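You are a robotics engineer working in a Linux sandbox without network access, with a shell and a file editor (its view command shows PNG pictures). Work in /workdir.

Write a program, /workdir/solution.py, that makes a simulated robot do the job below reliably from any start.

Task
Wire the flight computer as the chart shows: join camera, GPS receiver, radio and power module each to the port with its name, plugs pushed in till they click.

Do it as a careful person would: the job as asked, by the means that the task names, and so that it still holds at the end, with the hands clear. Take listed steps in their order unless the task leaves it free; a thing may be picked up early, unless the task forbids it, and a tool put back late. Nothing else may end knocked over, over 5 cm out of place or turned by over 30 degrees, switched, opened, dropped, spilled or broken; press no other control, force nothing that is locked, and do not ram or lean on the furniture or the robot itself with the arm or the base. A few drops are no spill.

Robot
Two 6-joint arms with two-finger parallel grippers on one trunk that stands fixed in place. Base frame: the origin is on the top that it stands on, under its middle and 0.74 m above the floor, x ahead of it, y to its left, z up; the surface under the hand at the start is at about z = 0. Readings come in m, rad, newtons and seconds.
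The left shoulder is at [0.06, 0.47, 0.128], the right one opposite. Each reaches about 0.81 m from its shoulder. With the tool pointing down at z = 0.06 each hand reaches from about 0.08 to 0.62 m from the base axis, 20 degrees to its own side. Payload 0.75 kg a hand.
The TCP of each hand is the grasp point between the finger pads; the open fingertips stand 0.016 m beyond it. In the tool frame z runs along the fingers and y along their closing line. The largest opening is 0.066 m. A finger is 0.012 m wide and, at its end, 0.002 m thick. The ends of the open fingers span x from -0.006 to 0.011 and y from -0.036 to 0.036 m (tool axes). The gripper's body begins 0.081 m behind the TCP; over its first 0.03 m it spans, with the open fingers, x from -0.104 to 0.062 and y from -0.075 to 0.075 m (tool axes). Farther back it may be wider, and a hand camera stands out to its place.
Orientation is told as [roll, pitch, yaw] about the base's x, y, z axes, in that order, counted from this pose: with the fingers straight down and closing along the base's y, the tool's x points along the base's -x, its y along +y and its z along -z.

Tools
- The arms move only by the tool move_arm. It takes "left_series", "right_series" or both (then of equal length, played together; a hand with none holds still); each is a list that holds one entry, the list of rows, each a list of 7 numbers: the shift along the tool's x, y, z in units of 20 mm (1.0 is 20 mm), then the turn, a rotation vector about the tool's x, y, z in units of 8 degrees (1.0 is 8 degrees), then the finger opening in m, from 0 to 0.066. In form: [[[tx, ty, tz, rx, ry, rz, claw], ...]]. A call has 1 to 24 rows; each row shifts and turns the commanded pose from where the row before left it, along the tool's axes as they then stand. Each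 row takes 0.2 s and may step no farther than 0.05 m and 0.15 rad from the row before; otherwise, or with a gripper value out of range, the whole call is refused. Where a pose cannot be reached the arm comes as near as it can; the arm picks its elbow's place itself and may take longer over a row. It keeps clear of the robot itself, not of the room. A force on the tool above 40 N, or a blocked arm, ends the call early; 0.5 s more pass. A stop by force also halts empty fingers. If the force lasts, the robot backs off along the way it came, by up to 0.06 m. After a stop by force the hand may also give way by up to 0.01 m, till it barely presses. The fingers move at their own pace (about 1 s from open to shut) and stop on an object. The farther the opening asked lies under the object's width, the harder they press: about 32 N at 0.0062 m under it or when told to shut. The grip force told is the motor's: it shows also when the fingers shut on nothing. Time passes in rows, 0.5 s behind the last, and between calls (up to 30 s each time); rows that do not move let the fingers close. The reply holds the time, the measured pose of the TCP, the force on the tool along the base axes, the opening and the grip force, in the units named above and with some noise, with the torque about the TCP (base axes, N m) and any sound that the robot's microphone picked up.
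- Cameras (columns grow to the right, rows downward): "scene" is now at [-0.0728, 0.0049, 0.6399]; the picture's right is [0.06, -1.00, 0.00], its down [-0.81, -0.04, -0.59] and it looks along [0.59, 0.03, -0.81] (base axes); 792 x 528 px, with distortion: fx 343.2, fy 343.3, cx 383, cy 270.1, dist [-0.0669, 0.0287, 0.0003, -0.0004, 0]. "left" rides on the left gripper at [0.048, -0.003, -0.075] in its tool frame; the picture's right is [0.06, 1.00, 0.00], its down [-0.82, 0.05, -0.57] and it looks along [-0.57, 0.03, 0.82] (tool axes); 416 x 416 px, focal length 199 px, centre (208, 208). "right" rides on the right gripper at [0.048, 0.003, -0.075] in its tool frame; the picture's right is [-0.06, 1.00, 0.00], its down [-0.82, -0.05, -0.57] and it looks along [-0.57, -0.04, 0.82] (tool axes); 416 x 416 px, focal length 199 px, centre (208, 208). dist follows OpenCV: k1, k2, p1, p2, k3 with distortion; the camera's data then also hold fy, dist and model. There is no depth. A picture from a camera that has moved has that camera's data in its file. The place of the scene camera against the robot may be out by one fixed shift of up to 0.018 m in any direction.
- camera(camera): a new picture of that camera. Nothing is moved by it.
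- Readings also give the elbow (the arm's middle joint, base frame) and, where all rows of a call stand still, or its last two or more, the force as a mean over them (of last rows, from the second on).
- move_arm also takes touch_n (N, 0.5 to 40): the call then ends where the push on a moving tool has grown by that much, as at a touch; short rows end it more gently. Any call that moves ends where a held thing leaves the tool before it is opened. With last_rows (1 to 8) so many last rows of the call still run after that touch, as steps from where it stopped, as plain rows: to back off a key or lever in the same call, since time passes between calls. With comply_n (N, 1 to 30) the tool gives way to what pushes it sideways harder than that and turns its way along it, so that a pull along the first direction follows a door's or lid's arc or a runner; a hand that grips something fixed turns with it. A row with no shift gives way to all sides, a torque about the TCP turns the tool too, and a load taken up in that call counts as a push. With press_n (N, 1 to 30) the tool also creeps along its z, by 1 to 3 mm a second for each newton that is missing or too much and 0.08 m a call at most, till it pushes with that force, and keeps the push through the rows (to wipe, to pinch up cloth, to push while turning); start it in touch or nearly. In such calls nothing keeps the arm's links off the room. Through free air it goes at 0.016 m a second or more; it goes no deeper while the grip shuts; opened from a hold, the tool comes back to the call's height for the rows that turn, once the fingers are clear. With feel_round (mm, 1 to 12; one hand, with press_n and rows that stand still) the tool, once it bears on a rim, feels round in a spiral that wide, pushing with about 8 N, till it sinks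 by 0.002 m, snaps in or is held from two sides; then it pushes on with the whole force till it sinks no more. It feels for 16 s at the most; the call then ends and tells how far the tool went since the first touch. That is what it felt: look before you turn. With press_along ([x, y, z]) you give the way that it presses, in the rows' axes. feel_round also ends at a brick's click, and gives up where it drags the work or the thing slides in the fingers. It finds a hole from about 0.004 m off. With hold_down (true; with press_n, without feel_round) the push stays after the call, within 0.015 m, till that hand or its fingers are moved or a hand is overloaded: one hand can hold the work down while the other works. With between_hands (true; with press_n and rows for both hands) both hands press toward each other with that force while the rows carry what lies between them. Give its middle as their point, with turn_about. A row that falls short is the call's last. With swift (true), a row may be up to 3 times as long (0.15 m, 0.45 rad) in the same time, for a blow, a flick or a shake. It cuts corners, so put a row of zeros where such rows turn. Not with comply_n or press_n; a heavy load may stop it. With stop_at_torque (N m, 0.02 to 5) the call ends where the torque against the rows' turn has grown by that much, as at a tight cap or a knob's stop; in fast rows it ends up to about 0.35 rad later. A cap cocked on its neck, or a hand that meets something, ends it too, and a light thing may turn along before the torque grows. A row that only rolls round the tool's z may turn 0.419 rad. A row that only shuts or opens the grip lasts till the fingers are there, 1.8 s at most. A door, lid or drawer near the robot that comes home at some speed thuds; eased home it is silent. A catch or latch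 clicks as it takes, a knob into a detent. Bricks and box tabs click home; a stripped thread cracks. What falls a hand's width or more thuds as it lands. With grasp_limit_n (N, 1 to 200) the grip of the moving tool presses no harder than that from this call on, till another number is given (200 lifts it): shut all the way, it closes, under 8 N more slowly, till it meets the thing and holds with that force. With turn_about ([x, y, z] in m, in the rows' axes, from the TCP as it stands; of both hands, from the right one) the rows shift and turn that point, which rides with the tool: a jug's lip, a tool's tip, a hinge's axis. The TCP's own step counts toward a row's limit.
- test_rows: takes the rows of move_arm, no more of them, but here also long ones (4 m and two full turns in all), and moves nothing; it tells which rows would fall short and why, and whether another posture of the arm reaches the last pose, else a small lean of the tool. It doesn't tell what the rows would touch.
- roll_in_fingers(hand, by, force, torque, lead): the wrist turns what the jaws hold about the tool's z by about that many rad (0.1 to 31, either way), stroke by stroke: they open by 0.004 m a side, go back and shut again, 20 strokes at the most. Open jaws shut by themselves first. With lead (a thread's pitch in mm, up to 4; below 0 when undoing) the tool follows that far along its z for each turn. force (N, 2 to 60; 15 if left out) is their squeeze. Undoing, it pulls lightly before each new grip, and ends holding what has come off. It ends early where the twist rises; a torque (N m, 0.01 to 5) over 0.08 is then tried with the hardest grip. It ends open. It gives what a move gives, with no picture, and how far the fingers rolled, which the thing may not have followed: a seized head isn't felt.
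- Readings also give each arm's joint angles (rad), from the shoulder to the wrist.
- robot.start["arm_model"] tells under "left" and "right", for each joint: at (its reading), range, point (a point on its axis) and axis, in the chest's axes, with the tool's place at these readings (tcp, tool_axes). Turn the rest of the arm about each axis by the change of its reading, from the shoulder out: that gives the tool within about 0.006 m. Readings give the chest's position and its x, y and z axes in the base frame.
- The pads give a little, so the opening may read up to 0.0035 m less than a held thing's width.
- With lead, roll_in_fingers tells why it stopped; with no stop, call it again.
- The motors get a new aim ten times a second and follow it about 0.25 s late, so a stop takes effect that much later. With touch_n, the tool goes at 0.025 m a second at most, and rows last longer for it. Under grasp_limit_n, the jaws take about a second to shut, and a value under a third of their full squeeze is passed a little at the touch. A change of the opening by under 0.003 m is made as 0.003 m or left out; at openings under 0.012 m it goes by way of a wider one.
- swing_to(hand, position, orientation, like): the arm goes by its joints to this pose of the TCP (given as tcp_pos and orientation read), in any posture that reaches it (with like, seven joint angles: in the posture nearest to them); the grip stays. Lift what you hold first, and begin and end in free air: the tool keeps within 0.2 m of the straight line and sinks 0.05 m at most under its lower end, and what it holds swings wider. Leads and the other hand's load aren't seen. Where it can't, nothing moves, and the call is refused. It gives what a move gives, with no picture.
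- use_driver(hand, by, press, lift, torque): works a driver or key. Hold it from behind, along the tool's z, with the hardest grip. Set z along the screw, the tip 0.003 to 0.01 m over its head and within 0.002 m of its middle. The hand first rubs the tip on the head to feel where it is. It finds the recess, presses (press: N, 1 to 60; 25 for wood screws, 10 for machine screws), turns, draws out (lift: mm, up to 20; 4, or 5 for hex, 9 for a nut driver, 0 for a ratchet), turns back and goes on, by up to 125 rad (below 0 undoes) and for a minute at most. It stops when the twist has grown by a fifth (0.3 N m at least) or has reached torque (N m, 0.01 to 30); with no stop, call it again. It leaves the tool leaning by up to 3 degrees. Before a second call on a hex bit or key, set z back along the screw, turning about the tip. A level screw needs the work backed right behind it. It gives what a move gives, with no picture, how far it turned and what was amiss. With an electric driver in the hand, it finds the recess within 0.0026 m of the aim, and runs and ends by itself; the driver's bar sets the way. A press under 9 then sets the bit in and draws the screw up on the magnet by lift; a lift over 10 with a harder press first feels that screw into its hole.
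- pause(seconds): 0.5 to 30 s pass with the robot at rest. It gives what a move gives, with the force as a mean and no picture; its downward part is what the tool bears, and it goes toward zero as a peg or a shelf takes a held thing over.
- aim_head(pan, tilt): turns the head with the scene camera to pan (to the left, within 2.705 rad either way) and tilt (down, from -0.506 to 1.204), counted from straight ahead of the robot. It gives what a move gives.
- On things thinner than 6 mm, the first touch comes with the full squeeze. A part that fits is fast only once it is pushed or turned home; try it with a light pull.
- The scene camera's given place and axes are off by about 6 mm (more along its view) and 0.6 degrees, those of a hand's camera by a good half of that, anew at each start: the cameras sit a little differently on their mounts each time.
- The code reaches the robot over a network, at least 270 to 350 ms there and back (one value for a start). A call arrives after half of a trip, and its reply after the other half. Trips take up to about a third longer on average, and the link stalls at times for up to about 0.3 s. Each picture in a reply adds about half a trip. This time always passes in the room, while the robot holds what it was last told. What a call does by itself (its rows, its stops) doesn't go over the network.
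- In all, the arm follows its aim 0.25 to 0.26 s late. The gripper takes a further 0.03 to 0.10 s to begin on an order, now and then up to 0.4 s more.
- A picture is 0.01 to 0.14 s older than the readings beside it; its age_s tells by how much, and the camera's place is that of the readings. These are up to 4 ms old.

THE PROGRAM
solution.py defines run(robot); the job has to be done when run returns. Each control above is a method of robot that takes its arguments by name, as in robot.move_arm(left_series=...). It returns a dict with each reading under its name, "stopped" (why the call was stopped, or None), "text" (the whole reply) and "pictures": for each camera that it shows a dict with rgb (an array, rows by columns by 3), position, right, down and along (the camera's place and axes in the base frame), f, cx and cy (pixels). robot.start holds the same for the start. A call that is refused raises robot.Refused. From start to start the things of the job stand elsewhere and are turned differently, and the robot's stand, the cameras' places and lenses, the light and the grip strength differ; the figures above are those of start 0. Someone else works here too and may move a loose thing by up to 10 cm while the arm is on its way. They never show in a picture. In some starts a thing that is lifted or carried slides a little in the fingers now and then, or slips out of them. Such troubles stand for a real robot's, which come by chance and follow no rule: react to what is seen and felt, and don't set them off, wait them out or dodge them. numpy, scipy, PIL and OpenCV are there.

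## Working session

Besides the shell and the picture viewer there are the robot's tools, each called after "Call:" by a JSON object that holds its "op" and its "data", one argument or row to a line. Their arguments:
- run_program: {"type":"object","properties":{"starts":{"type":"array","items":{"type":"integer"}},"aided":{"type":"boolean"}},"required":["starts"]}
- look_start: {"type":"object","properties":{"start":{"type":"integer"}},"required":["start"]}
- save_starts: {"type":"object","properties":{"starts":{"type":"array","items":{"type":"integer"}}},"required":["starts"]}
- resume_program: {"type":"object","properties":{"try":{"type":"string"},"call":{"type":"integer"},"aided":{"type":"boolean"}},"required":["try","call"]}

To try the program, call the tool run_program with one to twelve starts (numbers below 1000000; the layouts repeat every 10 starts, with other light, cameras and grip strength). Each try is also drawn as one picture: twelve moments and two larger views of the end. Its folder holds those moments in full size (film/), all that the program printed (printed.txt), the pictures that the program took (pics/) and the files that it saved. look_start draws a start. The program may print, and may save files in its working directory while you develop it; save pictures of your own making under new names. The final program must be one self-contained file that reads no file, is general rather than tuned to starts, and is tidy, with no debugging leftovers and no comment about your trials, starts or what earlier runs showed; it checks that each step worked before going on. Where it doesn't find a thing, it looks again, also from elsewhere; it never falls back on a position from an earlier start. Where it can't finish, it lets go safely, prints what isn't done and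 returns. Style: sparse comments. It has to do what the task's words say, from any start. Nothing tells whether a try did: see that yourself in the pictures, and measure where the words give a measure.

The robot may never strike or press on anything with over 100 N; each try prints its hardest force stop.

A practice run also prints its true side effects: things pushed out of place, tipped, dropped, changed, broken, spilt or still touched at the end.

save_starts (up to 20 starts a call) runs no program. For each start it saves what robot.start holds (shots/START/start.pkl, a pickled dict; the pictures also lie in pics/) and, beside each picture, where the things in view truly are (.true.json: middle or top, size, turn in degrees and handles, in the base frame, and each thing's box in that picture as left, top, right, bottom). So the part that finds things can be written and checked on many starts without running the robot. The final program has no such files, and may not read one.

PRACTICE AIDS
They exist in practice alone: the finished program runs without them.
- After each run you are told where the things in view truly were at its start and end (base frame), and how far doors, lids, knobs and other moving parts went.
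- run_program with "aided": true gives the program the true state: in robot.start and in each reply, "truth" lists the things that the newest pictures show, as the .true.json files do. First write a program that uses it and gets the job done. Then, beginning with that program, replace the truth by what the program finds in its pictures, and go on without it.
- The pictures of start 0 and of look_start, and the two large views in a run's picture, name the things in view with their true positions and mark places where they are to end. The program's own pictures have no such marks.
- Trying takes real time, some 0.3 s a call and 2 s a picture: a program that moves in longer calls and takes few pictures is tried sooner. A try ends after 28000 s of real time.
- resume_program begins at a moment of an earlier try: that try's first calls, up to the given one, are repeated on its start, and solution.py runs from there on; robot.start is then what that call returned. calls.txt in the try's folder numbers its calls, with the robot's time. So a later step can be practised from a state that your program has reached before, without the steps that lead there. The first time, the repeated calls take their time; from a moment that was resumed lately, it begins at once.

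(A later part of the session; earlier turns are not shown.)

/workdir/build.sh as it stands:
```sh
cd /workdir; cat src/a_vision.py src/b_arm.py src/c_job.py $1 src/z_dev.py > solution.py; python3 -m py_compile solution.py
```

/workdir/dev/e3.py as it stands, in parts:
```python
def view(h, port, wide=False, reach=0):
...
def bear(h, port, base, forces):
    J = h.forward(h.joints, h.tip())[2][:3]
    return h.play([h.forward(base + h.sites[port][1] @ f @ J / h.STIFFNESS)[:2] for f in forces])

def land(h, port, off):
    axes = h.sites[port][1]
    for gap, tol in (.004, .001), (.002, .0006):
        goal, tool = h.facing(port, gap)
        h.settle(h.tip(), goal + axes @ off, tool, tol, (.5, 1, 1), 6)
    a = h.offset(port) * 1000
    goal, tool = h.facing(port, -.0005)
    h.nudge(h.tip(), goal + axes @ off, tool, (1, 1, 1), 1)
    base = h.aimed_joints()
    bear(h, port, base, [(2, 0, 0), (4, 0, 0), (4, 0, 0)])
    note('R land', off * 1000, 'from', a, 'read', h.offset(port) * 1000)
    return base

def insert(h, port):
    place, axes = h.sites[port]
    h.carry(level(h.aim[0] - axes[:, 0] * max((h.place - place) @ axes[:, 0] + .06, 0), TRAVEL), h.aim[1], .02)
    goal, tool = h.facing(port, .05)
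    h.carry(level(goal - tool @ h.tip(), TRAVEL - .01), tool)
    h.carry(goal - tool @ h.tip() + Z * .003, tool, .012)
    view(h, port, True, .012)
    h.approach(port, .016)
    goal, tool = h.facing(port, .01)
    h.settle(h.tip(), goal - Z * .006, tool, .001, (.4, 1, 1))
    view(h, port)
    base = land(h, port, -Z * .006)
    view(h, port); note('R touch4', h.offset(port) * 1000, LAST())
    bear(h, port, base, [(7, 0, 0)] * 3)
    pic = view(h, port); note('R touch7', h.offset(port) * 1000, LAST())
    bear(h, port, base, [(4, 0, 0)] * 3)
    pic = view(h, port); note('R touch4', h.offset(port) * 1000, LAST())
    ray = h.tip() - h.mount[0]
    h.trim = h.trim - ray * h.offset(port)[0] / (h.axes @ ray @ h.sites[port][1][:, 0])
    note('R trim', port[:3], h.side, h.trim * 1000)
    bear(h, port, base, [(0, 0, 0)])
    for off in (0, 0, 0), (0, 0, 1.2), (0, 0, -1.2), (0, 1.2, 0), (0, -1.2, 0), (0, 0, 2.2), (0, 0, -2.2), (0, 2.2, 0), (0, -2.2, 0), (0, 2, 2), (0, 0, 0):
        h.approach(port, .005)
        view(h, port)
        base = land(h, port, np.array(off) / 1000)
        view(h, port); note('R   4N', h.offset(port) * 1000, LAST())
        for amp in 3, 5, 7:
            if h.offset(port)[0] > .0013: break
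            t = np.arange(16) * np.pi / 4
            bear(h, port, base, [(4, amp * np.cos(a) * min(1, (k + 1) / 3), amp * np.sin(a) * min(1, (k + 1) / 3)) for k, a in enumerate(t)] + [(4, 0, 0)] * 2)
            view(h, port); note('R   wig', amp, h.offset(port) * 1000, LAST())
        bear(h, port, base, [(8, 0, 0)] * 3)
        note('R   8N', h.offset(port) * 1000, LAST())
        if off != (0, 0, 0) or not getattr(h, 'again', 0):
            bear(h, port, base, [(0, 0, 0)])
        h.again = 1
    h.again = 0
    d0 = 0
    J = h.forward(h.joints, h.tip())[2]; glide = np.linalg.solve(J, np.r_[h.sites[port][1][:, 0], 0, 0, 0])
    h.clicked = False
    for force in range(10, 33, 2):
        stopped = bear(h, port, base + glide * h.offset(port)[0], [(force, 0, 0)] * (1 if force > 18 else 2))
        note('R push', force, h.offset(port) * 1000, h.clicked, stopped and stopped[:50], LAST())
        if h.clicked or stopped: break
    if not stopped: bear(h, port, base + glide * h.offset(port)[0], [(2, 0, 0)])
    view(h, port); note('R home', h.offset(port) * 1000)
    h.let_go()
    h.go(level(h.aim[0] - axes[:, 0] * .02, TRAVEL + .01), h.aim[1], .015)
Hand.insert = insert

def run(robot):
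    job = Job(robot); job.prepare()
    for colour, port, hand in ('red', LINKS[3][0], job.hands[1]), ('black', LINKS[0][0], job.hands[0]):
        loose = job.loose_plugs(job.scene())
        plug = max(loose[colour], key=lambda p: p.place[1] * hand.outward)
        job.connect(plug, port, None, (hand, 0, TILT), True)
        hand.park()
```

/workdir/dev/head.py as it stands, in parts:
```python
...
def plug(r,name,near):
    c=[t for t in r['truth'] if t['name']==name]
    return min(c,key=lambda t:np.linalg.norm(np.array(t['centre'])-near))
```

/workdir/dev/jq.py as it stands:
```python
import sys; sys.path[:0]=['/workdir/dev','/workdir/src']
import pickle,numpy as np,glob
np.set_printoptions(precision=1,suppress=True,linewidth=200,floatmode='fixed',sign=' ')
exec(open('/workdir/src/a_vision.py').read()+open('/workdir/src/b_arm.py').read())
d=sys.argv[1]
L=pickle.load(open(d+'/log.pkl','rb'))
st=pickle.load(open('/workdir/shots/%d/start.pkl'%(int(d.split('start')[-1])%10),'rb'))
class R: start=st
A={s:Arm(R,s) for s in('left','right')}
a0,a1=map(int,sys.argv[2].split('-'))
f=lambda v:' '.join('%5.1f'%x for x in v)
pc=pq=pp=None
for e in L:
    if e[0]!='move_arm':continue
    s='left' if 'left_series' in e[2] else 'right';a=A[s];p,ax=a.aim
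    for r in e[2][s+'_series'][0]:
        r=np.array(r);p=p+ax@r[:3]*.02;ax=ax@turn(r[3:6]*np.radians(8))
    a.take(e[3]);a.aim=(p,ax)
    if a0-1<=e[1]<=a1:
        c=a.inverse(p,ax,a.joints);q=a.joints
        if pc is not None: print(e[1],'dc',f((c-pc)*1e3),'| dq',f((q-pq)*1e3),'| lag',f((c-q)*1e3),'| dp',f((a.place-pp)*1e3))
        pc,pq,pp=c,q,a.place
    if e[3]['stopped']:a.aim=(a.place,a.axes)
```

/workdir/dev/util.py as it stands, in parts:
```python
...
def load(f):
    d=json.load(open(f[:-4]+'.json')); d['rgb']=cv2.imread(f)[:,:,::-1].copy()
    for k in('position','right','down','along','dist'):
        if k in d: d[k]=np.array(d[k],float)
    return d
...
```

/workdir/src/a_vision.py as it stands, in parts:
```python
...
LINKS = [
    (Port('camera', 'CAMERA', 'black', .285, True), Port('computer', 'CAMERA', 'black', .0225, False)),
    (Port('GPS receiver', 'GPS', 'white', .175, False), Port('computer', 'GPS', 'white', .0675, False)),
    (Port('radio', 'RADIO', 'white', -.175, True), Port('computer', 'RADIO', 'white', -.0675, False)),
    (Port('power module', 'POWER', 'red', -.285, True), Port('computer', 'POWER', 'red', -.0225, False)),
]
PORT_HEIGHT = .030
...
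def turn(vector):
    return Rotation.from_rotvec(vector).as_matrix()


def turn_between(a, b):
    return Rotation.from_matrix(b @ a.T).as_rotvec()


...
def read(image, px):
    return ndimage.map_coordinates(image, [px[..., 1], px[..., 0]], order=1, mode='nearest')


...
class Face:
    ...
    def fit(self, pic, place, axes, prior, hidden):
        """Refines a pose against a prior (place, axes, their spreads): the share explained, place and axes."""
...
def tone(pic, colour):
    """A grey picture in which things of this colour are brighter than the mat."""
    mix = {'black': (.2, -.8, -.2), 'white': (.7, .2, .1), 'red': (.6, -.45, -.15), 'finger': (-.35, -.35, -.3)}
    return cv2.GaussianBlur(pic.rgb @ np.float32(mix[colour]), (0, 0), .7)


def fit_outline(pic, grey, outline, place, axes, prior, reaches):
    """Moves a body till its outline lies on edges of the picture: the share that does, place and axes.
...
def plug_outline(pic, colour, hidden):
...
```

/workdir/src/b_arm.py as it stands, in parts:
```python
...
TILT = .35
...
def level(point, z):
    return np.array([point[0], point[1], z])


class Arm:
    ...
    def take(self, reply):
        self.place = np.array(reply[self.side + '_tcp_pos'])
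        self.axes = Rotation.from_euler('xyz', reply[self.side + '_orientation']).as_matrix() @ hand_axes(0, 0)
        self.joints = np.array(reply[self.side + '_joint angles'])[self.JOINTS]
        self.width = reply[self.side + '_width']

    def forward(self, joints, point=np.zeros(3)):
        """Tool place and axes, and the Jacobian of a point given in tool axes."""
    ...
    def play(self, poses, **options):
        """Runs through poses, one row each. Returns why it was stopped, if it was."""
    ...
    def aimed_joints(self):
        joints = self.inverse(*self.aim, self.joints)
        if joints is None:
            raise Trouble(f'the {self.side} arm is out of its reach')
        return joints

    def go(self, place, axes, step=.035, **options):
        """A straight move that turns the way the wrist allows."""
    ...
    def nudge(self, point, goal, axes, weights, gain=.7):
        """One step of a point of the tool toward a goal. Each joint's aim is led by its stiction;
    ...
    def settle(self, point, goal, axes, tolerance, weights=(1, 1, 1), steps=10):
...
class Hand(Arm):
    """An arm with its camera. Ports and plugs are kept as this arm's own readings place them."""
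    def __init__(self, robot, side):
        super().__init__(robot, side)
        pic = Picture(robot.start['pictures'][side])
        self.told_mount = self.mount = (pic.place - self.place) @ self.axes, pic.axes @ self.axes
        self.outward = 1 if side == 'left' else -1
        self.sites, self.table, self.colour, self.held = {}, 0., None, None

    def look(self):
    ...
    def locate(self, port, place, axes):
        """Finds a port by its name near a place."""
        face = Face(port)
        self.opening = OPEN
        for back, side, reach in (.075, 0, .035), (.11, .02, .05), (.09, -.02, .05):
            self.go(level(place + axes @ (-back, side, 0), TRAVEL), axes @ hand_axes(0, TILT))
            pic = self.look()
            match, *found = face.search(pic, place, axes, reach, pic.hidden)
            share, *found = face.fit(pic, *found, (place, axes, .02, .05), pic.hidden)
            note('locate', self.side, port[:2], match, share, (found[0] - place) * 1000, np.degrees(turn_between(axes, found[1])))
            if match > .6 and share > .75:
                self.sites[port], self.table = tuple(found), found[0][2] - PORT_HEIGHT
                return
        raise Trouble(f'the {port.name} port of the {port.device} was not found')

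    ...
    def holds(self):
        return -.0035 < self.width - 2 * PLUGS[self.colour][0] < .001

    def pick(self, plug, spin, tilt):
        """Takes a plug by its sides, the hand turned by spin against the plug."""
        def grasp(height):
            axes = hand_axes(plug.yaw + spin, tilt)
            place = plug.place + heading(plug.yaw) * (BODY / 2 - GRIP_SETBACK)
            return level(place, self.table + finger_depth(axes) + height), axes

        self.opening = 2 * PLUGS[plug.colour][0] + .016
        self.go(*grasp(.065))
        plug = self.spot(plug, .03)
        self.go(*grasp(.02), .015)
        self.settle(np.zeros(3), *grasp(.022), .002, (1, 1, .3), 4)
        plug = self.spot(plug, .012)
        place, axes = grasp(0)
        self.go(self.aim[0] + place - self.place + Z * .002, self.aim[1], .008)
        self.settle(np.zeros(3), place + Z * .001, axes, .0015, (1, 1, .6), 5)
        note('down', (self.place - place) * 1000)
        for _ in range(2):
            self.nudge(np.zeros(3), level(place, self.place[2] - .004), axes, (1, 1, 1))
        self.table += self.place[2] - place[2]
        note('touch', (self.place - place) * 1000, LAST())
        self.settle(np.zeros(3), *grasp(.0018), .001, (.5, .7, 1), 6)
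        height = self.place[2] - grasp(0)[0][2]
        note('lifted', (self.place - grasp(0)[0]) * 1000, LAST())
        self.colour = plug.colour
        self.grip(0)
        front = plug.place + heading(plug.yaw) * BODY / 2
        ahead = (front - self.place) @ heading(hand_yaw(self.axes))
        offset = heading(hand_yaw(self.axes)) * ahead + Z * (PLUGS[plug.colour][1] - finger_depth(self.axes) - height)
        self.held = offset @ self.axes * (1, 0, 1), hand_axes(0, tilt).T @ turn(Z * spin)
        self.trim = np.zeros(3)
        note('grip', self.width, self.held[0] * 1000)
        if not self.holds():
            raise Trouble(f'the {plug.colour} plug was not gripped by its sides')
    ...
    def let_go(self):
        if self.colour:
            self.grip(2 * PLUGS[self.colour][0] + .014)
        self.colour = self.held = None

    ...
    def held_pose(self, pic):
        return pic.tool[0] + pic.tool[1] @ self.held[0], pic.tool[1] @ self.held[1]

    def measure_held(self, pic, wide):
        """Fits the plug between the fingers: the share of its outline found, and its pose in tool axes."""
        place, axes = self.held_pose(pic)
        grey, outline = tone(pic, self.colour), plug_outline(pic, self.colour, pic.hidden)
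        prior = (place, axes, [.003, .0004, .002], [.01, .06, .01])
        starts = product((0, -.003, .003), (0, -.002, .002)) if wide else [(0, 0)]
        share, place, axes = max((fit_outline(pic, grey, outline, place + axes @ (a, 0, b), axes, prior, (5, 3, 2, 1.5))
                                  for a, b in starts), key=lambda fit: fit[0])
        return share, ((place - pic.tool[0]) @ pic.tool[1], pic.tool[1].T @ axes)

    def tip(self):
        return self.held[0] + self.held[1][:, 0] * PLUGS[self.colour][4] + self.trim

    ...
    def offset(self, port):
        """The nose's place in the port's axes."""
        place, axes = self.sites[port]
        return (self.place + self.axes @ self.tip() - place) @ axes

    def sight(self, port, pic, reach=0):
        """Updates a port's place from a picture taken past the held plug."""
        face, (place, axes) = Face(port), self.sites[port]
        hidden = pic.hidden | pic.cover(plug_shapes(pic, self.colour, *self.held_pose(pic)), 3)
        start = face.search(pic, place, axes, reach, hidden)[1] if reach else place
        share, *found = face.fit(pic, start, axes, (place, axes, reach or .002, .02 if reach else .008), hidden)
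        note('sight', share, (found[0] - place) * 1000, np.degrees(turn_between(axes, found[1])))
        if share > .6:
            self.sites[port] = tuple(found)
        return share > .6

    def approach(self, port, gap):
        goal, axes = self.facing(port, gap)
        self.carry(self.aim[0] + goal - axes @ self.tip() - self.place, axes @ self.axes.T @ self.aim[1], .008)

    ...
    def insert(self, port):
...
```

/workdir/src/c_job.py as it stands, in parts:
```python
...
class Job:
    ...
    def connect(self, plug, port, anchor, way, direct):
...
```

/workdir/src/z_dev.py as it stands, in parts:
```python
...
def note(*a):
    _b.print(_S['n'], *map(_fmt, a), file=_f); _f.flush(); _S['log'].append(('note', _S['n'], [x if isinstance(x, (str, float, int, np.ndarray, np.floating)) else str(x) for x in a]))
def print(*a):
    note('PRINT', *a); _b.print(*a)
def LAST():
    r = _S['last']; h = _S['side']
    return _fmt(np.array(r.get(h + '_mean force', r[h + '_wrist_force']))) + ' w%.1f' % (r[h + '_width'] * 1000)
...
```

```bash
cd /workdir && python3 - <<'E'
s=open('src/b_arm.py').read()
s=s.replace("        self.width = reply[self.side + '_width']\n","        self.width, self.force = reply[self.side + '_width'], np.array(reply[self.side + '_wrist_force'])\n")
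old=s[s.index("        place, axes = grasp(0)\n"):s.index("        self.colour = plug.colour\n")]
new='''        place, axes = grasp(.005)
        self.go(self.aim[0] + place - self.place, self.aim[1], .008)
        self.settle(np.zeros(3), place, axes, .0012, (1, 1, .2), 4)
        note('down', (self.place - grasp(0)[0]) * 1000, LAST())
        self.touch_down(place, axes)
        note('touch', (self.place - grasp(0)[0]) * 1000, LAST())
        self.table += self.place[2] - grasp(0)[0][2]
        self.go(self.aim[0] + Z * .003, self.aim[1])
        self.settle(np.zeros(3), *grasp(.0018), .001, (.5, .7, 1), 6)
        height = self.place[2] - grasp(0)[0][2]
        note('lifted', (self.place - grasp(0)[0]) * 1000, LAST())
'''
s=s.replace(old,new)
s=s.replace('''    def pick(self, plug, spin, tilt):''','''    def touch_down(self, place, axes):
        """Sinks over a place in small steps till the hand no longer follows."""
        lag, force = self.place[2] - self.aim[0][2], self.force[2]
        for step in range(9):
            self.nudge(np.zeros(3), level(place, self.place[2] - .0016), axes, (.5, .5, 1), 1)
            behind = self.place[2] - self.aim[0][2] - lag
            note('sink', self.place[2] * 1000, behind * 1000, self.force[2] - force)
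            if behind > .005 or behind > .002 and self.force[2] - force > 7:
                return

    def pick(self, plug, spin, tilt):''')
old=s[s.index("        place, axes = self.held_pose(pic)\n        grey, outline"):s.index("    def tip(self):")]
new='''        pitch = np.arctan2(self.held[1][2, 0], self.held[1][0, 0])
        square = turn(-Y * pitch) @ np.diag([1, -1, -1] if self.held[1][1, 1] < 0 else [1, 1, 1])
        place, axes = pic.tool[0] + pic.tool[1] @ (self.held[0] * (1, 0, 1)), pic.tool[1] @ square
        grey, outline = tone(pic, self.colour), plug_outline(pic, self.colour, pic.hidden)
        prior = (place, axes, [.003, .0004, .002], [.01, .06, .01])
        starts = product((0, -.003, .003), (0, -.002, .002)) if wide else [(0, 0)]
        share, place, axes = max((fit_outline(pic, grey, outline, place + axes @ (a, 0, b), axes, prior, (5, 3, 2, 1.5))
                                  for a, b in starts), key=lambda fit: fit[0])
        return share, ((place - pic.tool[0]) @ pic.tool[1], pic.tool[1].T @ axes)

'''
s=s.replace(old,new)
s=s.replace("(place, axes, reach or .002, .02 if reach else .008), hidden)","(place, self.facings[port], reach or .002, .008), hidden)")
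s=s.replace("                self.sites[port], self.table = tuple(found), found[0][2] - PORT_HEIGHT\n","                self.sites[port], self.table = tuple(found), found[0][2] - PORT_HEIGHT\n                self.facings[port] = found[1]\n")
s=s.replace("        self.sites, self.table, self.colour, self.held = {}, 0., None, None\n","        self.sites, self.facings, self.table, self.colour, self.held = {}, {}, 0., None, None\n")
open('src/b_arm.py','w').write(s)
s=open('dev/e3.py').read()
a=s.index("    bear(h, port, base, [(7, 0, 0)] * 3)");b=s.index("    h.let_go()")
s=s[:a]+'''    ray = h.tip() - h.mount[0]
    h.trim = h.trim - ray * h.offset(port)[0] / (h.axes @ ray @ h.sites[port][1][:, 0])
    note('R trim', port[:3], h.side, h.trim * 1000)
    bear(h, port, base, [(0, 0, 0)])
    for name, ang in ('plain', 0), ('wig', 0), ('rock', 0), ('plain', (0, 0, 3)), ('plain', (0, 0, -3)), ('plain', (0, 3, 0)), ('plain', (0, -3, 0)), ('wig', 0), ('rock', 0):
        h.twist = np.radians(np.zeros(3) + ang)
        for attempt in range(4):
            h.approach(port, .006)
            view(h, port, True)
            base = land(h, port, np.zeros(3))
            t = np.arange(16) * np.pi / 4
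            bear(h, port, base, [(5, 4 * np.cos(a), 4 * np.sin(a)) for k, a in enumerate(t)] + [(5, 0, 0)] * 2)
            view(h, port); note('   5N', h.offset(port) * 1000, LAST())
            if h.offset(port)[0] > .0008: break
            bear(h, port, base, [(0, 0, 0)])
        J = h.forward(h.joints, h.tip())[2]; S = h.sites[port][1]
        o0 = h.offset(port)
        h.clicked = False; res = []
        for force in range(8, 33, 2):
            b = base + np.linalg.solve(J, np.r_[S @ h.offset(port), 0, 0, 0])
            t = np.arange(8) * np.pi / 4 if force < 30 else np.zeros(1)
            amp, rock = 4 * (name == 'wig'), np.radians(1.5) * (name == 'rock')
            qs = [b + S @ (force, amp * np.cos(a), amp * np.sin(a)) @ J[:3] / h.STIFFNESS
                  + np.linalg.solve(J, np.r_[0, 0, 0, S @ (0, .5 * rock * np.sin(a), rock * np.cos(a))]) for a in t]
            stopped = h.play([h.forward(q)[:2] for q in qs])
            res.append('%d:%.1f' % (force, h.offset(port)[0] * 1000))
            if h.clicked or stopped: break
        note('R', name, ang, o0 * 1000, ' '.join(res), h.clicked, stopped and stopped[:50], LAST())
        b = h.aimed_joints() if stopped else base + np.linalg.solve(J, np.r_[S @ h.offset(port), 0, 0, 0])
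        bear(h, port, b, [(2, 0, 0)])
        pic = view(h, port); note('R    home', h.offset(port) * 1000, np.degrees(turn_between(h.sites[port][1], h.held_pose(pic)[1])))
        d0 = h.offset(port)[0]
        for force in range(2, 33, 2):
            stopped = bear(h, port, b, [(-force, 0, 0)] * 2)
            if h.offset(port)[0] < d0 - .005 or stopped: break
        note('R    out', force, h.offset(port) * 1000)
        if not h.holds(): break
'''+s[b:]
s=s.replace('''def land(h, port, off):''','''_facing = Hand.facing
def facing(h, port, gap):
    p, a = _facing(h, port, gap)
    return p, turn(getattr(h, 'twist', np.zeros(3))) @ a
Hand.facing = facing

def land(h, port, off):''').replace("note('R land'","note('land'").replace("def insert(h, port):\n","def insert(h, port):\n    h.twist = np.zeros(3)\n")
s=s.replace("('black', LINKS[0][0], job.hands[0]):","('black', LINKS[0][0], job.hands[0]), ('white', LINKS[2][0], job.hands[1]):")
s=s.replace("        job.connect(plug, port, None, (hand, 0, TILT), True)\n","        try: job.connect(plug, port, None, (hand, 0, TILT), True)\n        except Trouble as t: note('R', t); hand.let_go()\n")
open('dev/e4.py','w').write(s)
E
sh build.sh dev/e4.py
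```

```text
(no output)
```

Call:
{"op": "run_program", "data": {
  "starts": [0]
}}

```text
start 0: the program ran to its end; ended at 1510 s after 1004 calls; force stops 0; side effects: none; picture: runs/019_start0/film.png
truly, at the start (base frame, m): black lead middle [0.191, 0.035, 0.003]; black plug middle [0.315, 0.079, 0.006], turned -101.0 degrees; black plug middle [0.291, -0.049, 0.006], turned -101.0 degrees; white lead middle [0.156, 0.192, 0.003]; white plug middle [0.286, 0.189, 0.006], turned -121.0 degrees; white plug middle [0.218, 0.078, 0.006], turned -121.0 degrees; white lead middle [0.148, -0.039, 0.004]; white plug middle [0.267, 0.017, 0.006], turned -95.0 degrees; white plug middle [0.255, -0.113, 0.006], turned -95.0 degrees; red lead middle [0.132, -0.22, 0.003]; red plug middle [0.249, -0.161, 0.006], turned -93.0 degrees; red plug middle [0.243, -0.291, 0.006], turned -93.0 degrees; wiring chart middle [0.587, -0.077, 0.133], turned -88.0 degrees; parts bin middle [0.47, 0.36, 0.03], turned -90.0 degrees; parts bin middle [0.47, -0.46, 0.03], turned -90.0 degrees
truly, at the end (base frame, m): black lead middle [0.212, 0.115, 0.004]; black plug middle [0.324, 0.221, 0.007], turned -87.0 degrees; black plug middle [0.291, -0.044, 0.006], turned -132.0 degrees; white lead middle [0.151, 0.197, 0.003]; white plug middle [0.286, 0.189, 0.006], turned -122.0 degrees; white plug middle [0.206, 0.084, 0.006], turned -118.0 degrees; white lead middle [0.194, -0.121, 0.004]; white plug middle [0.266, 0.022, 0.006], turned -50.0 degrees; white plug middle [0.322, -0.206, 0.006], turned -96.0 degrees; red lead middle [0.183, -0.282, 0.003]; red plug middle [0.252, -0.162, 0.006], turned -63.0 degrees; red plug middle [0.324, -0.329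, 0.006], turned -84.0 degrees; parts bin middle [0.47, -0.46, 0.03], turned -90.0 degrees; parts bin middle [0.47, 0.36, 0.03], turned -90.0 degrees; parts bin middle [0.47, 0.51, 0.03], turned -90.0 degrees; parts bin middle [0.47, -0.61, 0.03], turned -90.0 degrees
```

```bash
cd /workdir && grep " R \|sink\|down\|touch\|lifted\|CRASH\|Error" runs/019_start0/trace.txt | cut -c1-210
```

```text
27 down [0.8 0.8 6.2] [1.1 -1.1 2.9] w28.0
28 sink 24.4 -1.49 -2.8
29 sink 23 -1.49 -3.1
30 sink 19.6 -1.9 -2.7
31 sink 20.3 -1.44 -3.5
32 sink 20 -0.338 -0.2
33 sink 19.6 2.36 6.7
34 sink 19.7 2.52 4.2
35 sink 19.8 4.04 4.6
36 sink 19.8 5.45 7.9
36 touch [1.6 0.1 -0.0] [11.0 1.7 10.8] w28.1
42 lifted [0.0 -0.9 1.5] [-0.4 -1.0 -1.7] w28.0
63 R touch4 [-2.0 2.0 -6.2] [-8.2 -0.9 -1.2] w10.8
63 R trim ('power module', 'POWER', 'red') right [-1.3 -0.1 2.0]
82 R plain 0 [1.1 0.3 -0.1] 8:2.2 10:3.0 12:4.2 14:5.1 16:5.8 18:9.4 True None [-13.0 -1.0 -4.2] w10.8
84 R    home [9.2 -0.2 0.6] [0.3 -0.7 0.1]
95 R    out 22 [-10.3 5.2 -11.7]
116 R wig 0 [1.1 0.2 0.2] 8:1.9 10:2.4 12:2.7 14:3.9 16:4.8 18:5.4 20:9.6 True None [-14.7 -1.9 -7.7] w10.8
118 R    home [9.7 -0.0 0.4] [0.8 1.2 1.2]
127 R    out 18 [-4.2 2.8 -5.4]
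147 R rock 0 [2.9 0.2 -0.1] 8:5.1 10:5.9 12:6.4 14:7.4 16:8.3 18:9.7 True None [-27.4 -1.9 14.0] w10.9
149 R    home [9.5 0.6 -0.3] [-0.1 -3.2 0.9]
163 R    out 28 [-16.0 4.9 -16.3]
182 R plain (0, 0, 3) [1.5 1.1 1.1] 8:1.5 10:1.6 12:1.6 14:1.7 16:1.7 18:1.8 20:5.5 22:10.2 True None [-21.7 -0.7 -11.8] w10.8
184 R    home [9.6 0.4 0.7] [0.7 1.1 3.9]
194 R    out 20 [-7.5 6.3 -5.2]
214 R plain (0, 0, -3) [1.8 0.3 -0.2] 8:2.3 10:2.5 12:2.9 14:4.0 16:5.0 18:5.8 20:9.3 True None [-16.0 -0.2 -7.2] w10.8
216 R    home [9.8 -0.3 0.3] [0.1 -0.7 -1.9]
225 R    out 18 [-6.8 4.1 -7.4]
243 R plain (0, 3, 0) [2.5 0.1 -0.7] 8:3.9 10:5.4 12:5.9 14:9.5 True None [-12.7 -2.1 -1.8] w10.8
245 R    home [10.0 0.3 -0.4] [0.5 2.4 0.4]
254 R    out 18 [-8.1 6.6 -9.1]
274 R plain (0, -3, 0) [1.7 0.3 -0.3] 8:2.2 10:2.6 12:3.9 14:4.6 16:5.2 18:5.6 20:6.1 22:6.5 24:6.6 26:10.3 True None [-27.9 -2.7 -7.0] w10.8
276 R    home [9.7 0.4 0.8] [0.8 -1.8 0.9]
285 R    out 18 [-5.6 5.1 -4.6]
303 R wig 0 [1.2 0.0 0.1] 8:2.0 10:2.9 12:4.1 14:5.2 16:5.8 18:9.5 True None [-14.9 -2.1 -5.7] w10.8
305 R    home [9.7 0.3 0.0] [0.5 -0.5 0.8]
313 R    out 16 [-4.7 3.0 -6.6]
329 R rock 0 [1.8 0.6 0.1] 8:4.3 10:5.5 12:9.2 True None [-10.0 -0.1 5.8] w10.8
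331 R    home [9.8 0.1 0.2] [0.0 -1.6 0.7]
341 R    out 20 [-9.0 4.6 -9.5]
354 down [0.1 0.8 3.8] [1.0 -1.6 -1.5] w37.0
355 sink 19.3 1.14 9.5
356 sink 19.4 2.77 9.3
356 touch [-0.6 -0.0 3.6] [-1.3 -0.7 7.8] w37.5
360 lifted [-0.2 0.7 1.5] [-0.7 2.6 -1.3] w37.0
381 R touch4 [0.1 -0.1 -8.3] [-7.9 2.2 -0.3] w19.7
381 R trim ('camera', 'CAMERA', 'black') left [0.1 -0.0 -0.1]
404 R plain 0 [1.3 0.6 0.7] 8:1.6 10:1.7 12:1.8 14:2.1 16:3.3 18:3.8 20:4.0 22:4.4 24:6.8 26:8.5 True None [-23.5 -0.8 -9.2] w19.7
406 R    home [8.5 0.5 0.8] [-1.1 1.4 -0.1]
414 R    out 16 [2.3 -0.2 0.8]
433 R wig 0 [1.9 0.2 0.7] 8:2.8 10:3.3 12:4.0 14:4.5 16:8.3 True None [-13.8 -4.0 -1.3] w19.7
435 R    home [8.8 0.4 0.1] [-0.7 0.3 -0.4]
446 R    out 22 [-16.5 -14.1 -6.3]
459 R rock 0 [1.6 -0.3 0.4] 8:3.0 10:3.9 12:7.6 True None [-7.1 -0.8 -10.6] w19.7
461 R    home [8.3 0.1 0.2] [-0.2 -0.6 -0.3]
470 R    out 18 [-14.3 -11.5 -6.0]
490 R plain (0, 0, 3) [1.6 -0.0 0.5] 8:1.8 10:1.9 12:2.6 14:3.1 16:3.8 18:4.3 20:5.9 22:7.9 True None [-20.4 1.1 -9.7] w19.7
492 R    home [8.2 0.4 0.4] [-0.4 0.7 2.2]
501 R    out 18 [-14.8 -12.5 -4.2]
520 R plain (0, 0, -3) [1.6 0.2 0.5] 8:1.8 10:2.0 12:3.0 14:3.4 16:3.6 18:4.0 20:5.9 22:7.8 True None [-19.5 -0.1 -8.9] w19.7
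522 R    home [8.7 -0.1 0.5] [-1.3 -1.3 -3.2]
531 R    out 18 [-12.4 -12.6 -4.5]
551 R plain (0, 3, 0) [2.3 -0.3 0.7] 8:2.8 10:3.2 12:3.9 14:4.3 16:5.8 18:7.9 True None [-23.6 4.9 0.5] w19.7
553 R    home [8.6 0.0 0.0] [0.1 2.8 -0.3]
564 R    out 22 [-20.9 -15.0 -11.0]
587 R plain (0, -3, 0) [1.4 0.0 0.7] 8:1.7 10:1.9 12:2.2 14:3.1 16:3.6 18:3.6 20:4.1 22:6.0 24:8.5 True None [-20.7 0.2 -9.5] w19.7
589 R    home [8.4 0.6 1.3] [-1.5 -4.0 -0.5]
598 R    out 18 [-14.4 -11.6 -4.3]
621 R wig 0 [1.1 0.6 0.7] 8:1.3 10:1.7 12:2.0 14:3.2 16:3.8 18:6.7 20:8.2 True None [-20.1 -2.7 -2.8] w19.7
623 R    home [8.9 0.3 0.3] [-1.3 -1.4 -0.5]
632 R    out 18 [-15.7 -11.3 -6.1]
647 R rock 0 [1.9 -0.3 1.1] 8:3.3 10:4.0 12:8.1 True None [-8.6 0.7 -7.4] w19.7
649 R    home [8.5 0.4 0.8] [-0.8 -2.0 -0.5]
659 R    out 20 [-16.3 -11.8 -5.2]
672 down [0.1 0.4 9.2] [-0.3 1.5 1.9] w33.7
673 sink 31.5 -3.67 -1.3
674 sink 30 -3.52 -1.8
675 sink 28.8 -3.5 -1.1
676 sink 24 -3.65 -2.2
677 sink 24.1 -5.14 -1.6
678 sink 22.4 -5.36 0
679 sink 22.3 -3.84 0.8
680 sink 22.4 -2.32 4.5
681 sink 22.3 2.23 5.2
681 touch [0.0 0.1 -0.8] [-0.6 -3.7 7.1] w33.6
686 lifted [0.0 -0.2 2.0] [-0.2 -3.3 -1.1] w33.7
710 R touch4 [-3.7 -0.8 -8.2] [-15.1 -2.0 2.0] w16.9
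710 R trim ('radio', 'RADIO', 'white') right [-2.4 -0.2 3.9]
735 R plain 0 [1.5 -0.0 -0.1] 8:1.8 10:2.1 12:2.3 14:3.1 16:4.2 18:4.7 20:7.3 22:9.0 True None [-20.7 -2.0 -8.9] w16.8
737 R    home [8.9 -0.2 -0.3] [0.9 3.1 1.4]
747 R    out 20 [-16.7 14.7 -5.5]
766 R wig 0 [1.5 -0.5 0.1] 8:2.1 10:2.5 12:4.1 14:4.2 16:4.7 18:9.0 True None [-14.7 -2.5 -1.7] w16.8
768 R    home [8.7 0.2 -0.2] [0.0 4.4 0.2]
777 R    out 18 [-14.9 15.4 -3.9]
790 R rock 0 [1.3 -0.6 -0.2] 8:3.5 10:4.7 12:8.8 True None [-9.9 3.8 -0.2] w16.8
792 R    home [8.7 0.3 0.1] [-0.1 1.1 0.2]
802 R    out 20 [-16.5 15.8 -5.1]
822 R plain (0, 0, 3) [1.9 -0.1 0.0] 8:2.1 10:3.0 12:3.4 14:4.0 16:4.3 18:6.3 20:8.3 True None [-18.0 0.3 -7.0] w16.8
824 R    home [8.5 0.4 -0.1] [-0.2 2.3 3.8]
834 R    out 20 [-16.5 15.2 -6.4]
854 R plain (0, 0, -3) [0.9 -0.5 -0.3] 8:1.3 10:1.6 12:1.8 14:2.1 16:3.7 18:4.4 20:6.7 22:8.8 True None [-22.2 -2.4 -7.5] w16.8
856 R    home [8.6 -0.3 -0.2] [0.9 4.7 -1.3]
865 R    out 18 [-14.6 12.8 -4.6]
886 R plain (0, 3, 0) [1.1 -0.3 -0.2] 8:1.6 10:2.0 12:2.4 14:2.9 16:4.2 18:4.6 20:7.2 22:8.7 True None [-19.7 -0.8 -10.4] w16.8
888 R    home [8.7 -0.1 -0.4] [-0.2 6.6 0.6]
898 R    out 20 [-16.5 13.4 -6.6]
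930 R plain (0, -3, 0) [2.2 -0.1 -0.2] 8:2.5 10:3.2 12:4.0 14:4.5 16:4.8 18:5.4 20:9.2 True None [-18.8 -1.1 -5.6] w16.8
932 R    home [9.1 -0.3 0.1] [0.7 -0.2 0.5]
944 R    out 24 [-18.7 17.4 -7.7]
964 R wig 0 [1.7 -0.3 -0.2] 8:1.9 10:2.2 12:2.9 14:3.4 16:4.2 18:4.7 20:8.6 True None [-12.7 -1.5 -6.6] w16.8
966 R    home [8.7 -0.2 -0.4] [0.6 3.7 1.0]
974 R    out 16 [-12.3 9.7 -4.9]
990 R rock 0 [1.4 -0.4 0.0] 8:2.9 10:3.8 12:4.2 14:4.7 16:8.7 True None [-14.1 2.1 1.8] w16.8
992 R    home [8.9 0.0 -0.2] [1.3 0.3 0.4]
1001 R    out 18 [-10.5 10.2 -4.7]
```

```bash
cd /workdir && grep -v "TEXT \['stops so far: [0-9]*, the hardest at [0-9]* N'\]" runs/014_start0/trace.txt | awk '$1>560' | grep -v "held\|sight\| at \|push" | cut -c1-330; python3 - <<'E'
import pickle,re,collections,glob
c=collections.Counter()
for d in glob.glob('/workdir/runs/0*_start*/log.pkl'):
    try:L=pickle.load(open(d,'rb'))
    except: continue
    for e in L:
        r=next((x for x in e if isinstance(x,dict) and 'text' in x),None) if isinstance(e,(tuple,list)) else None
        if r:
            for l in r['text'].split('\n'):
                c[re.sub(r'[-\d.]+','#',l).replace('left','S').replace('right','S')[:260]]+=1
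for k,v in c.most_common(): print(v,k)
E
```

```text
576 PRINT the white plug did not click into the RADIO port of the radio
585 loose {'black': [], 'white': [1.09, 0.99], 'red': [1.07]}
585 connect white [273.0 -222.5 7.0] -18 ('radio', 'RADIO') right 0 0.35 True
587 spot 1.02 [-4.0 1.0 0.0] 6 0.94 [-3.5 0.3 6.5] [-1.1 1.5 -2.8]
590 spot 1.03 [3.0 0.0 0.0] 2.82 0.928 [-3.4 0.5 -0.0] [-1.4 1.7 -2.8]
592 down [-0.8 0.4 2.5]
593 touch [-0.6 0.9 -1.1]
594 grip 0.0169 [-7.4 0.0 15.9]
648 PRINT the right arm was stopped: stopped in row 1 (right hand): the arm was blocked; the commanded pose is now the measured one
657 loose {'black': [], 'white': [1.16, 0.99], 'red': [0.96]}
657 connect white [252.0 -228.5 7.0] -162 ('radio', 'RADIO') right 0 0.2 True
660 spot 1.02 [19.0 4.0 0.0] -162 0.423 [1.5 1.3 -4.3] [1.4 0.8 -1.7]
663 spot 0.974 [3.0 2.0 0.0] 174 0.474 [-2.1 -1.5 -6.4] [-1.1 0.1 4.5]
666 down [0.4 0.8 2.1]
667 touch [-1.0 -0.6 -4.9]
668 grip 0.0099 [-10.8 -0.0 14.0]
668 PRINT the white plug was not gripped by its sides
674 loose {'black': [], 'white': [1.22, 1.21], 'red': [0.95]}
674 connect white [291.0 -204.5 7.0] -12 ('radio', 'RADIO') right 0 0.35 True
676 spot 1.14 [-3.0 -2.0 0.0] 0 0.927 [3.7 0.2 -6.5] [-0.3 -0.3 2.0]
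679 spot 1.1 [-2.0 1.0 0.0] -1.97 0.944 [2.8 0.7 -3.7] [-0.6 1.0 2.0]
681 down [0.2 -0.6 1.6]
682 touch [0.3 -0.9 -1.8]
683 grip 0.0169 [-8.9 0.0 16.4]
805 PRINT the right arm fell short
806 PRINT the right arm fell short
806 PRINT Not done: the CAMERA port of the camera.
806 PRINT Not done: the CAMERA port of the computer.
806 PRINT Not done: the RADIO port of the radio.
806 PRINT Not done: the RADIO port of the computer.
806 PRINT Not done: the POWER port of the power module.
806 PRINT Not done: the POWER port of the computer.
806 END 992 cpu 37.9
5796 S_tcp_pos: [#, #, #]
5796 S_orientation: [#, #, #]
5796 S_wrist_force: [#, #, #]
5796 S_ft_torque: [#, #, #]
5796 S_width: #
5796 S_grasp_force: #
5796 S_joint angles: [#, #, #, #, #, #, #]
5796 S_elbow: [#, #, #]
2898 time_s: #
2898 chest position: [#, #, #]
2898 chest axes: [[#, #, #], [#, #, #], [#, #, #]]
2898 head pan, tilt: [#, #]
2859 S joints allow a turn about the tool's z of: [#, #]
1054 S_mean force: [#, #, #]
649 stops so far: #, the hardest at # N
357 taken
31 heard: snap
28 heard: pop
6 stopped in row # (S hand): the arm was blocked; the commanded pose is now the measured one
3 stopped in row # (S hand): the force on the tool changed by as much as was asked; the commanded pose now lies on the row's line, as far along as the tool got
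1 stopped in row # (S hand): the force on the tool passed its limit at # N (the readings are from after the stop); the commanded pose is now the measured one
```

```bash
cd /workdir && grep -v "TEXT \['stops so far: [0-9]*, the hardest at [0-9]* N'\]" runs/014_start0/trace.txt | awk '$1>683 && $1<806' | grep " at \|push" | cut -c1-130 | tail -12; python3 dev/jq.py runs/014_start0 796-806 | cut -c1-200
```

```text
788 at 0.0015 [-1.5 -0.5 -0.3]
791 push 3 [-0.7 -0.1 -0.4] False None [-13.1 0.2 6.8] w16.8
792 push 6 [-0.7 -0.1 -0.5] False None [-17.2 -1.0 7.5] w16.8
794 push 9 [-0.5 -0.0 -0.6] False None [-20.0 -0.2 9.4] w16.8
795 push 12 [-0.5 0.1 -0.7] False None [-23.2 0.2 8.4] w16.8
796 push 15 [-0.4 0.2 -0.8] False None [-27.0 -2.4 6.1] w16.8
798 push 18 [0.1 0.3 -0.7] False None [-30.1 -1.8 3.9] w16.8
799 push 21 [0.6 0.4 -0.5] False None [-31.2 -2.1 2.9] w16.8
800 push 24 [1.1 0.3 -0.4] False None [-34.0 -1.6 1.5] w16.8
801 push 27 [1.8 0.3 -0.5] False None [-37.5 -2.0 1.8] w16.8
802 push 30 [1.7 0.0 -0.3] False None [-5.0 -2.1 1.0] w16.8
804 pushed [-36.6 22.4 -9.1]
796 dc -10.5  -1.1  -3.1  -6.1  -3.0   0.0 | dq   0.0   0.0   0.0   0.0   0.0  -2.0 | lag -92.6   0.1 -20.6 -43.8 -16.1  -5.4 | dp   0.1   0.1  -0.1
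798 dc -10.7  -0.9  -3.3  -6.0  -3.0  -0.3 | dq  -1.0   0.0   0.0   1.0  -2.0  -9.0 | lag -102.4  -0.9 -23.9 -50.8 -17.1   3.3 | dp   0.6   0.0   0.1
799 dc -11.8  -0.1  -4.6  -5.6  -2.9  -1.7 | dq  -2.0   2.0  -1.0  -1.0  -2.0   0.0 | lag -112.2  -3.0 -27.5 -55.5 -18.0   1.6 | dp   0.4   0.1   0.2
800 dc -11.5  -0.4  -4.2  -5.8  -2.9  -1.2 | dq   0.0   0.0   0.0   0.0   0.0   4.0 | lag -123.6  -3.3 -31.7 -61.2 -20.9  -3.6 | dp   0.5   0.0   0.1
801 dc -11.6  -0.2  -4.4  -5.7  -2.9  -1.4 | dq   0.0   1.0  -2.0  -2.0   0.0   0.0 | lag -135.3  -4.5 -34.1 -64.9 -23.8  -5.0 | dp   0.7   0.0  -0.2
802 dc -12.1   0.2  -4.9  -5.5  -2.9  -2.1 | dq  -2.0  -1.0   0.0   2.0   2.0  -7.0 | lag -145.4  -3.4 -39.0 -72.4 -28.7  -0.1 | dp  -0.1  -0.4   0.3
803 dc 105.4  11.0  30.9  60.8  29.8   0.3 | dq  96.0   3.0  14.0  59.0  19.0   2.0 | lag -136.0   4.7 -22.1 -70.6 -17.9  -1.8 | dp -36.8  20.7  -7.6
805 dc -44.4 -25.8  14.9 -77.9  -1.4  62.4 | dq -42.0  -3.0  19.0 -73.0   4.0  61.0 | lag -138.4 -18.1 -26.3 -75.5 -23.2  -0.4 | dp  15.0 -20.1  -1.0
806 dc 233.9 -133.2  25.0   9.9 179.5 178.0 | dq 226.0 -130.0   9.0  10.0 181.0 171.0 | lag -130.5 -21.3 -10.2 -75.7 -24.7   6.6 | dp -68.5  22.5  39.4
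```

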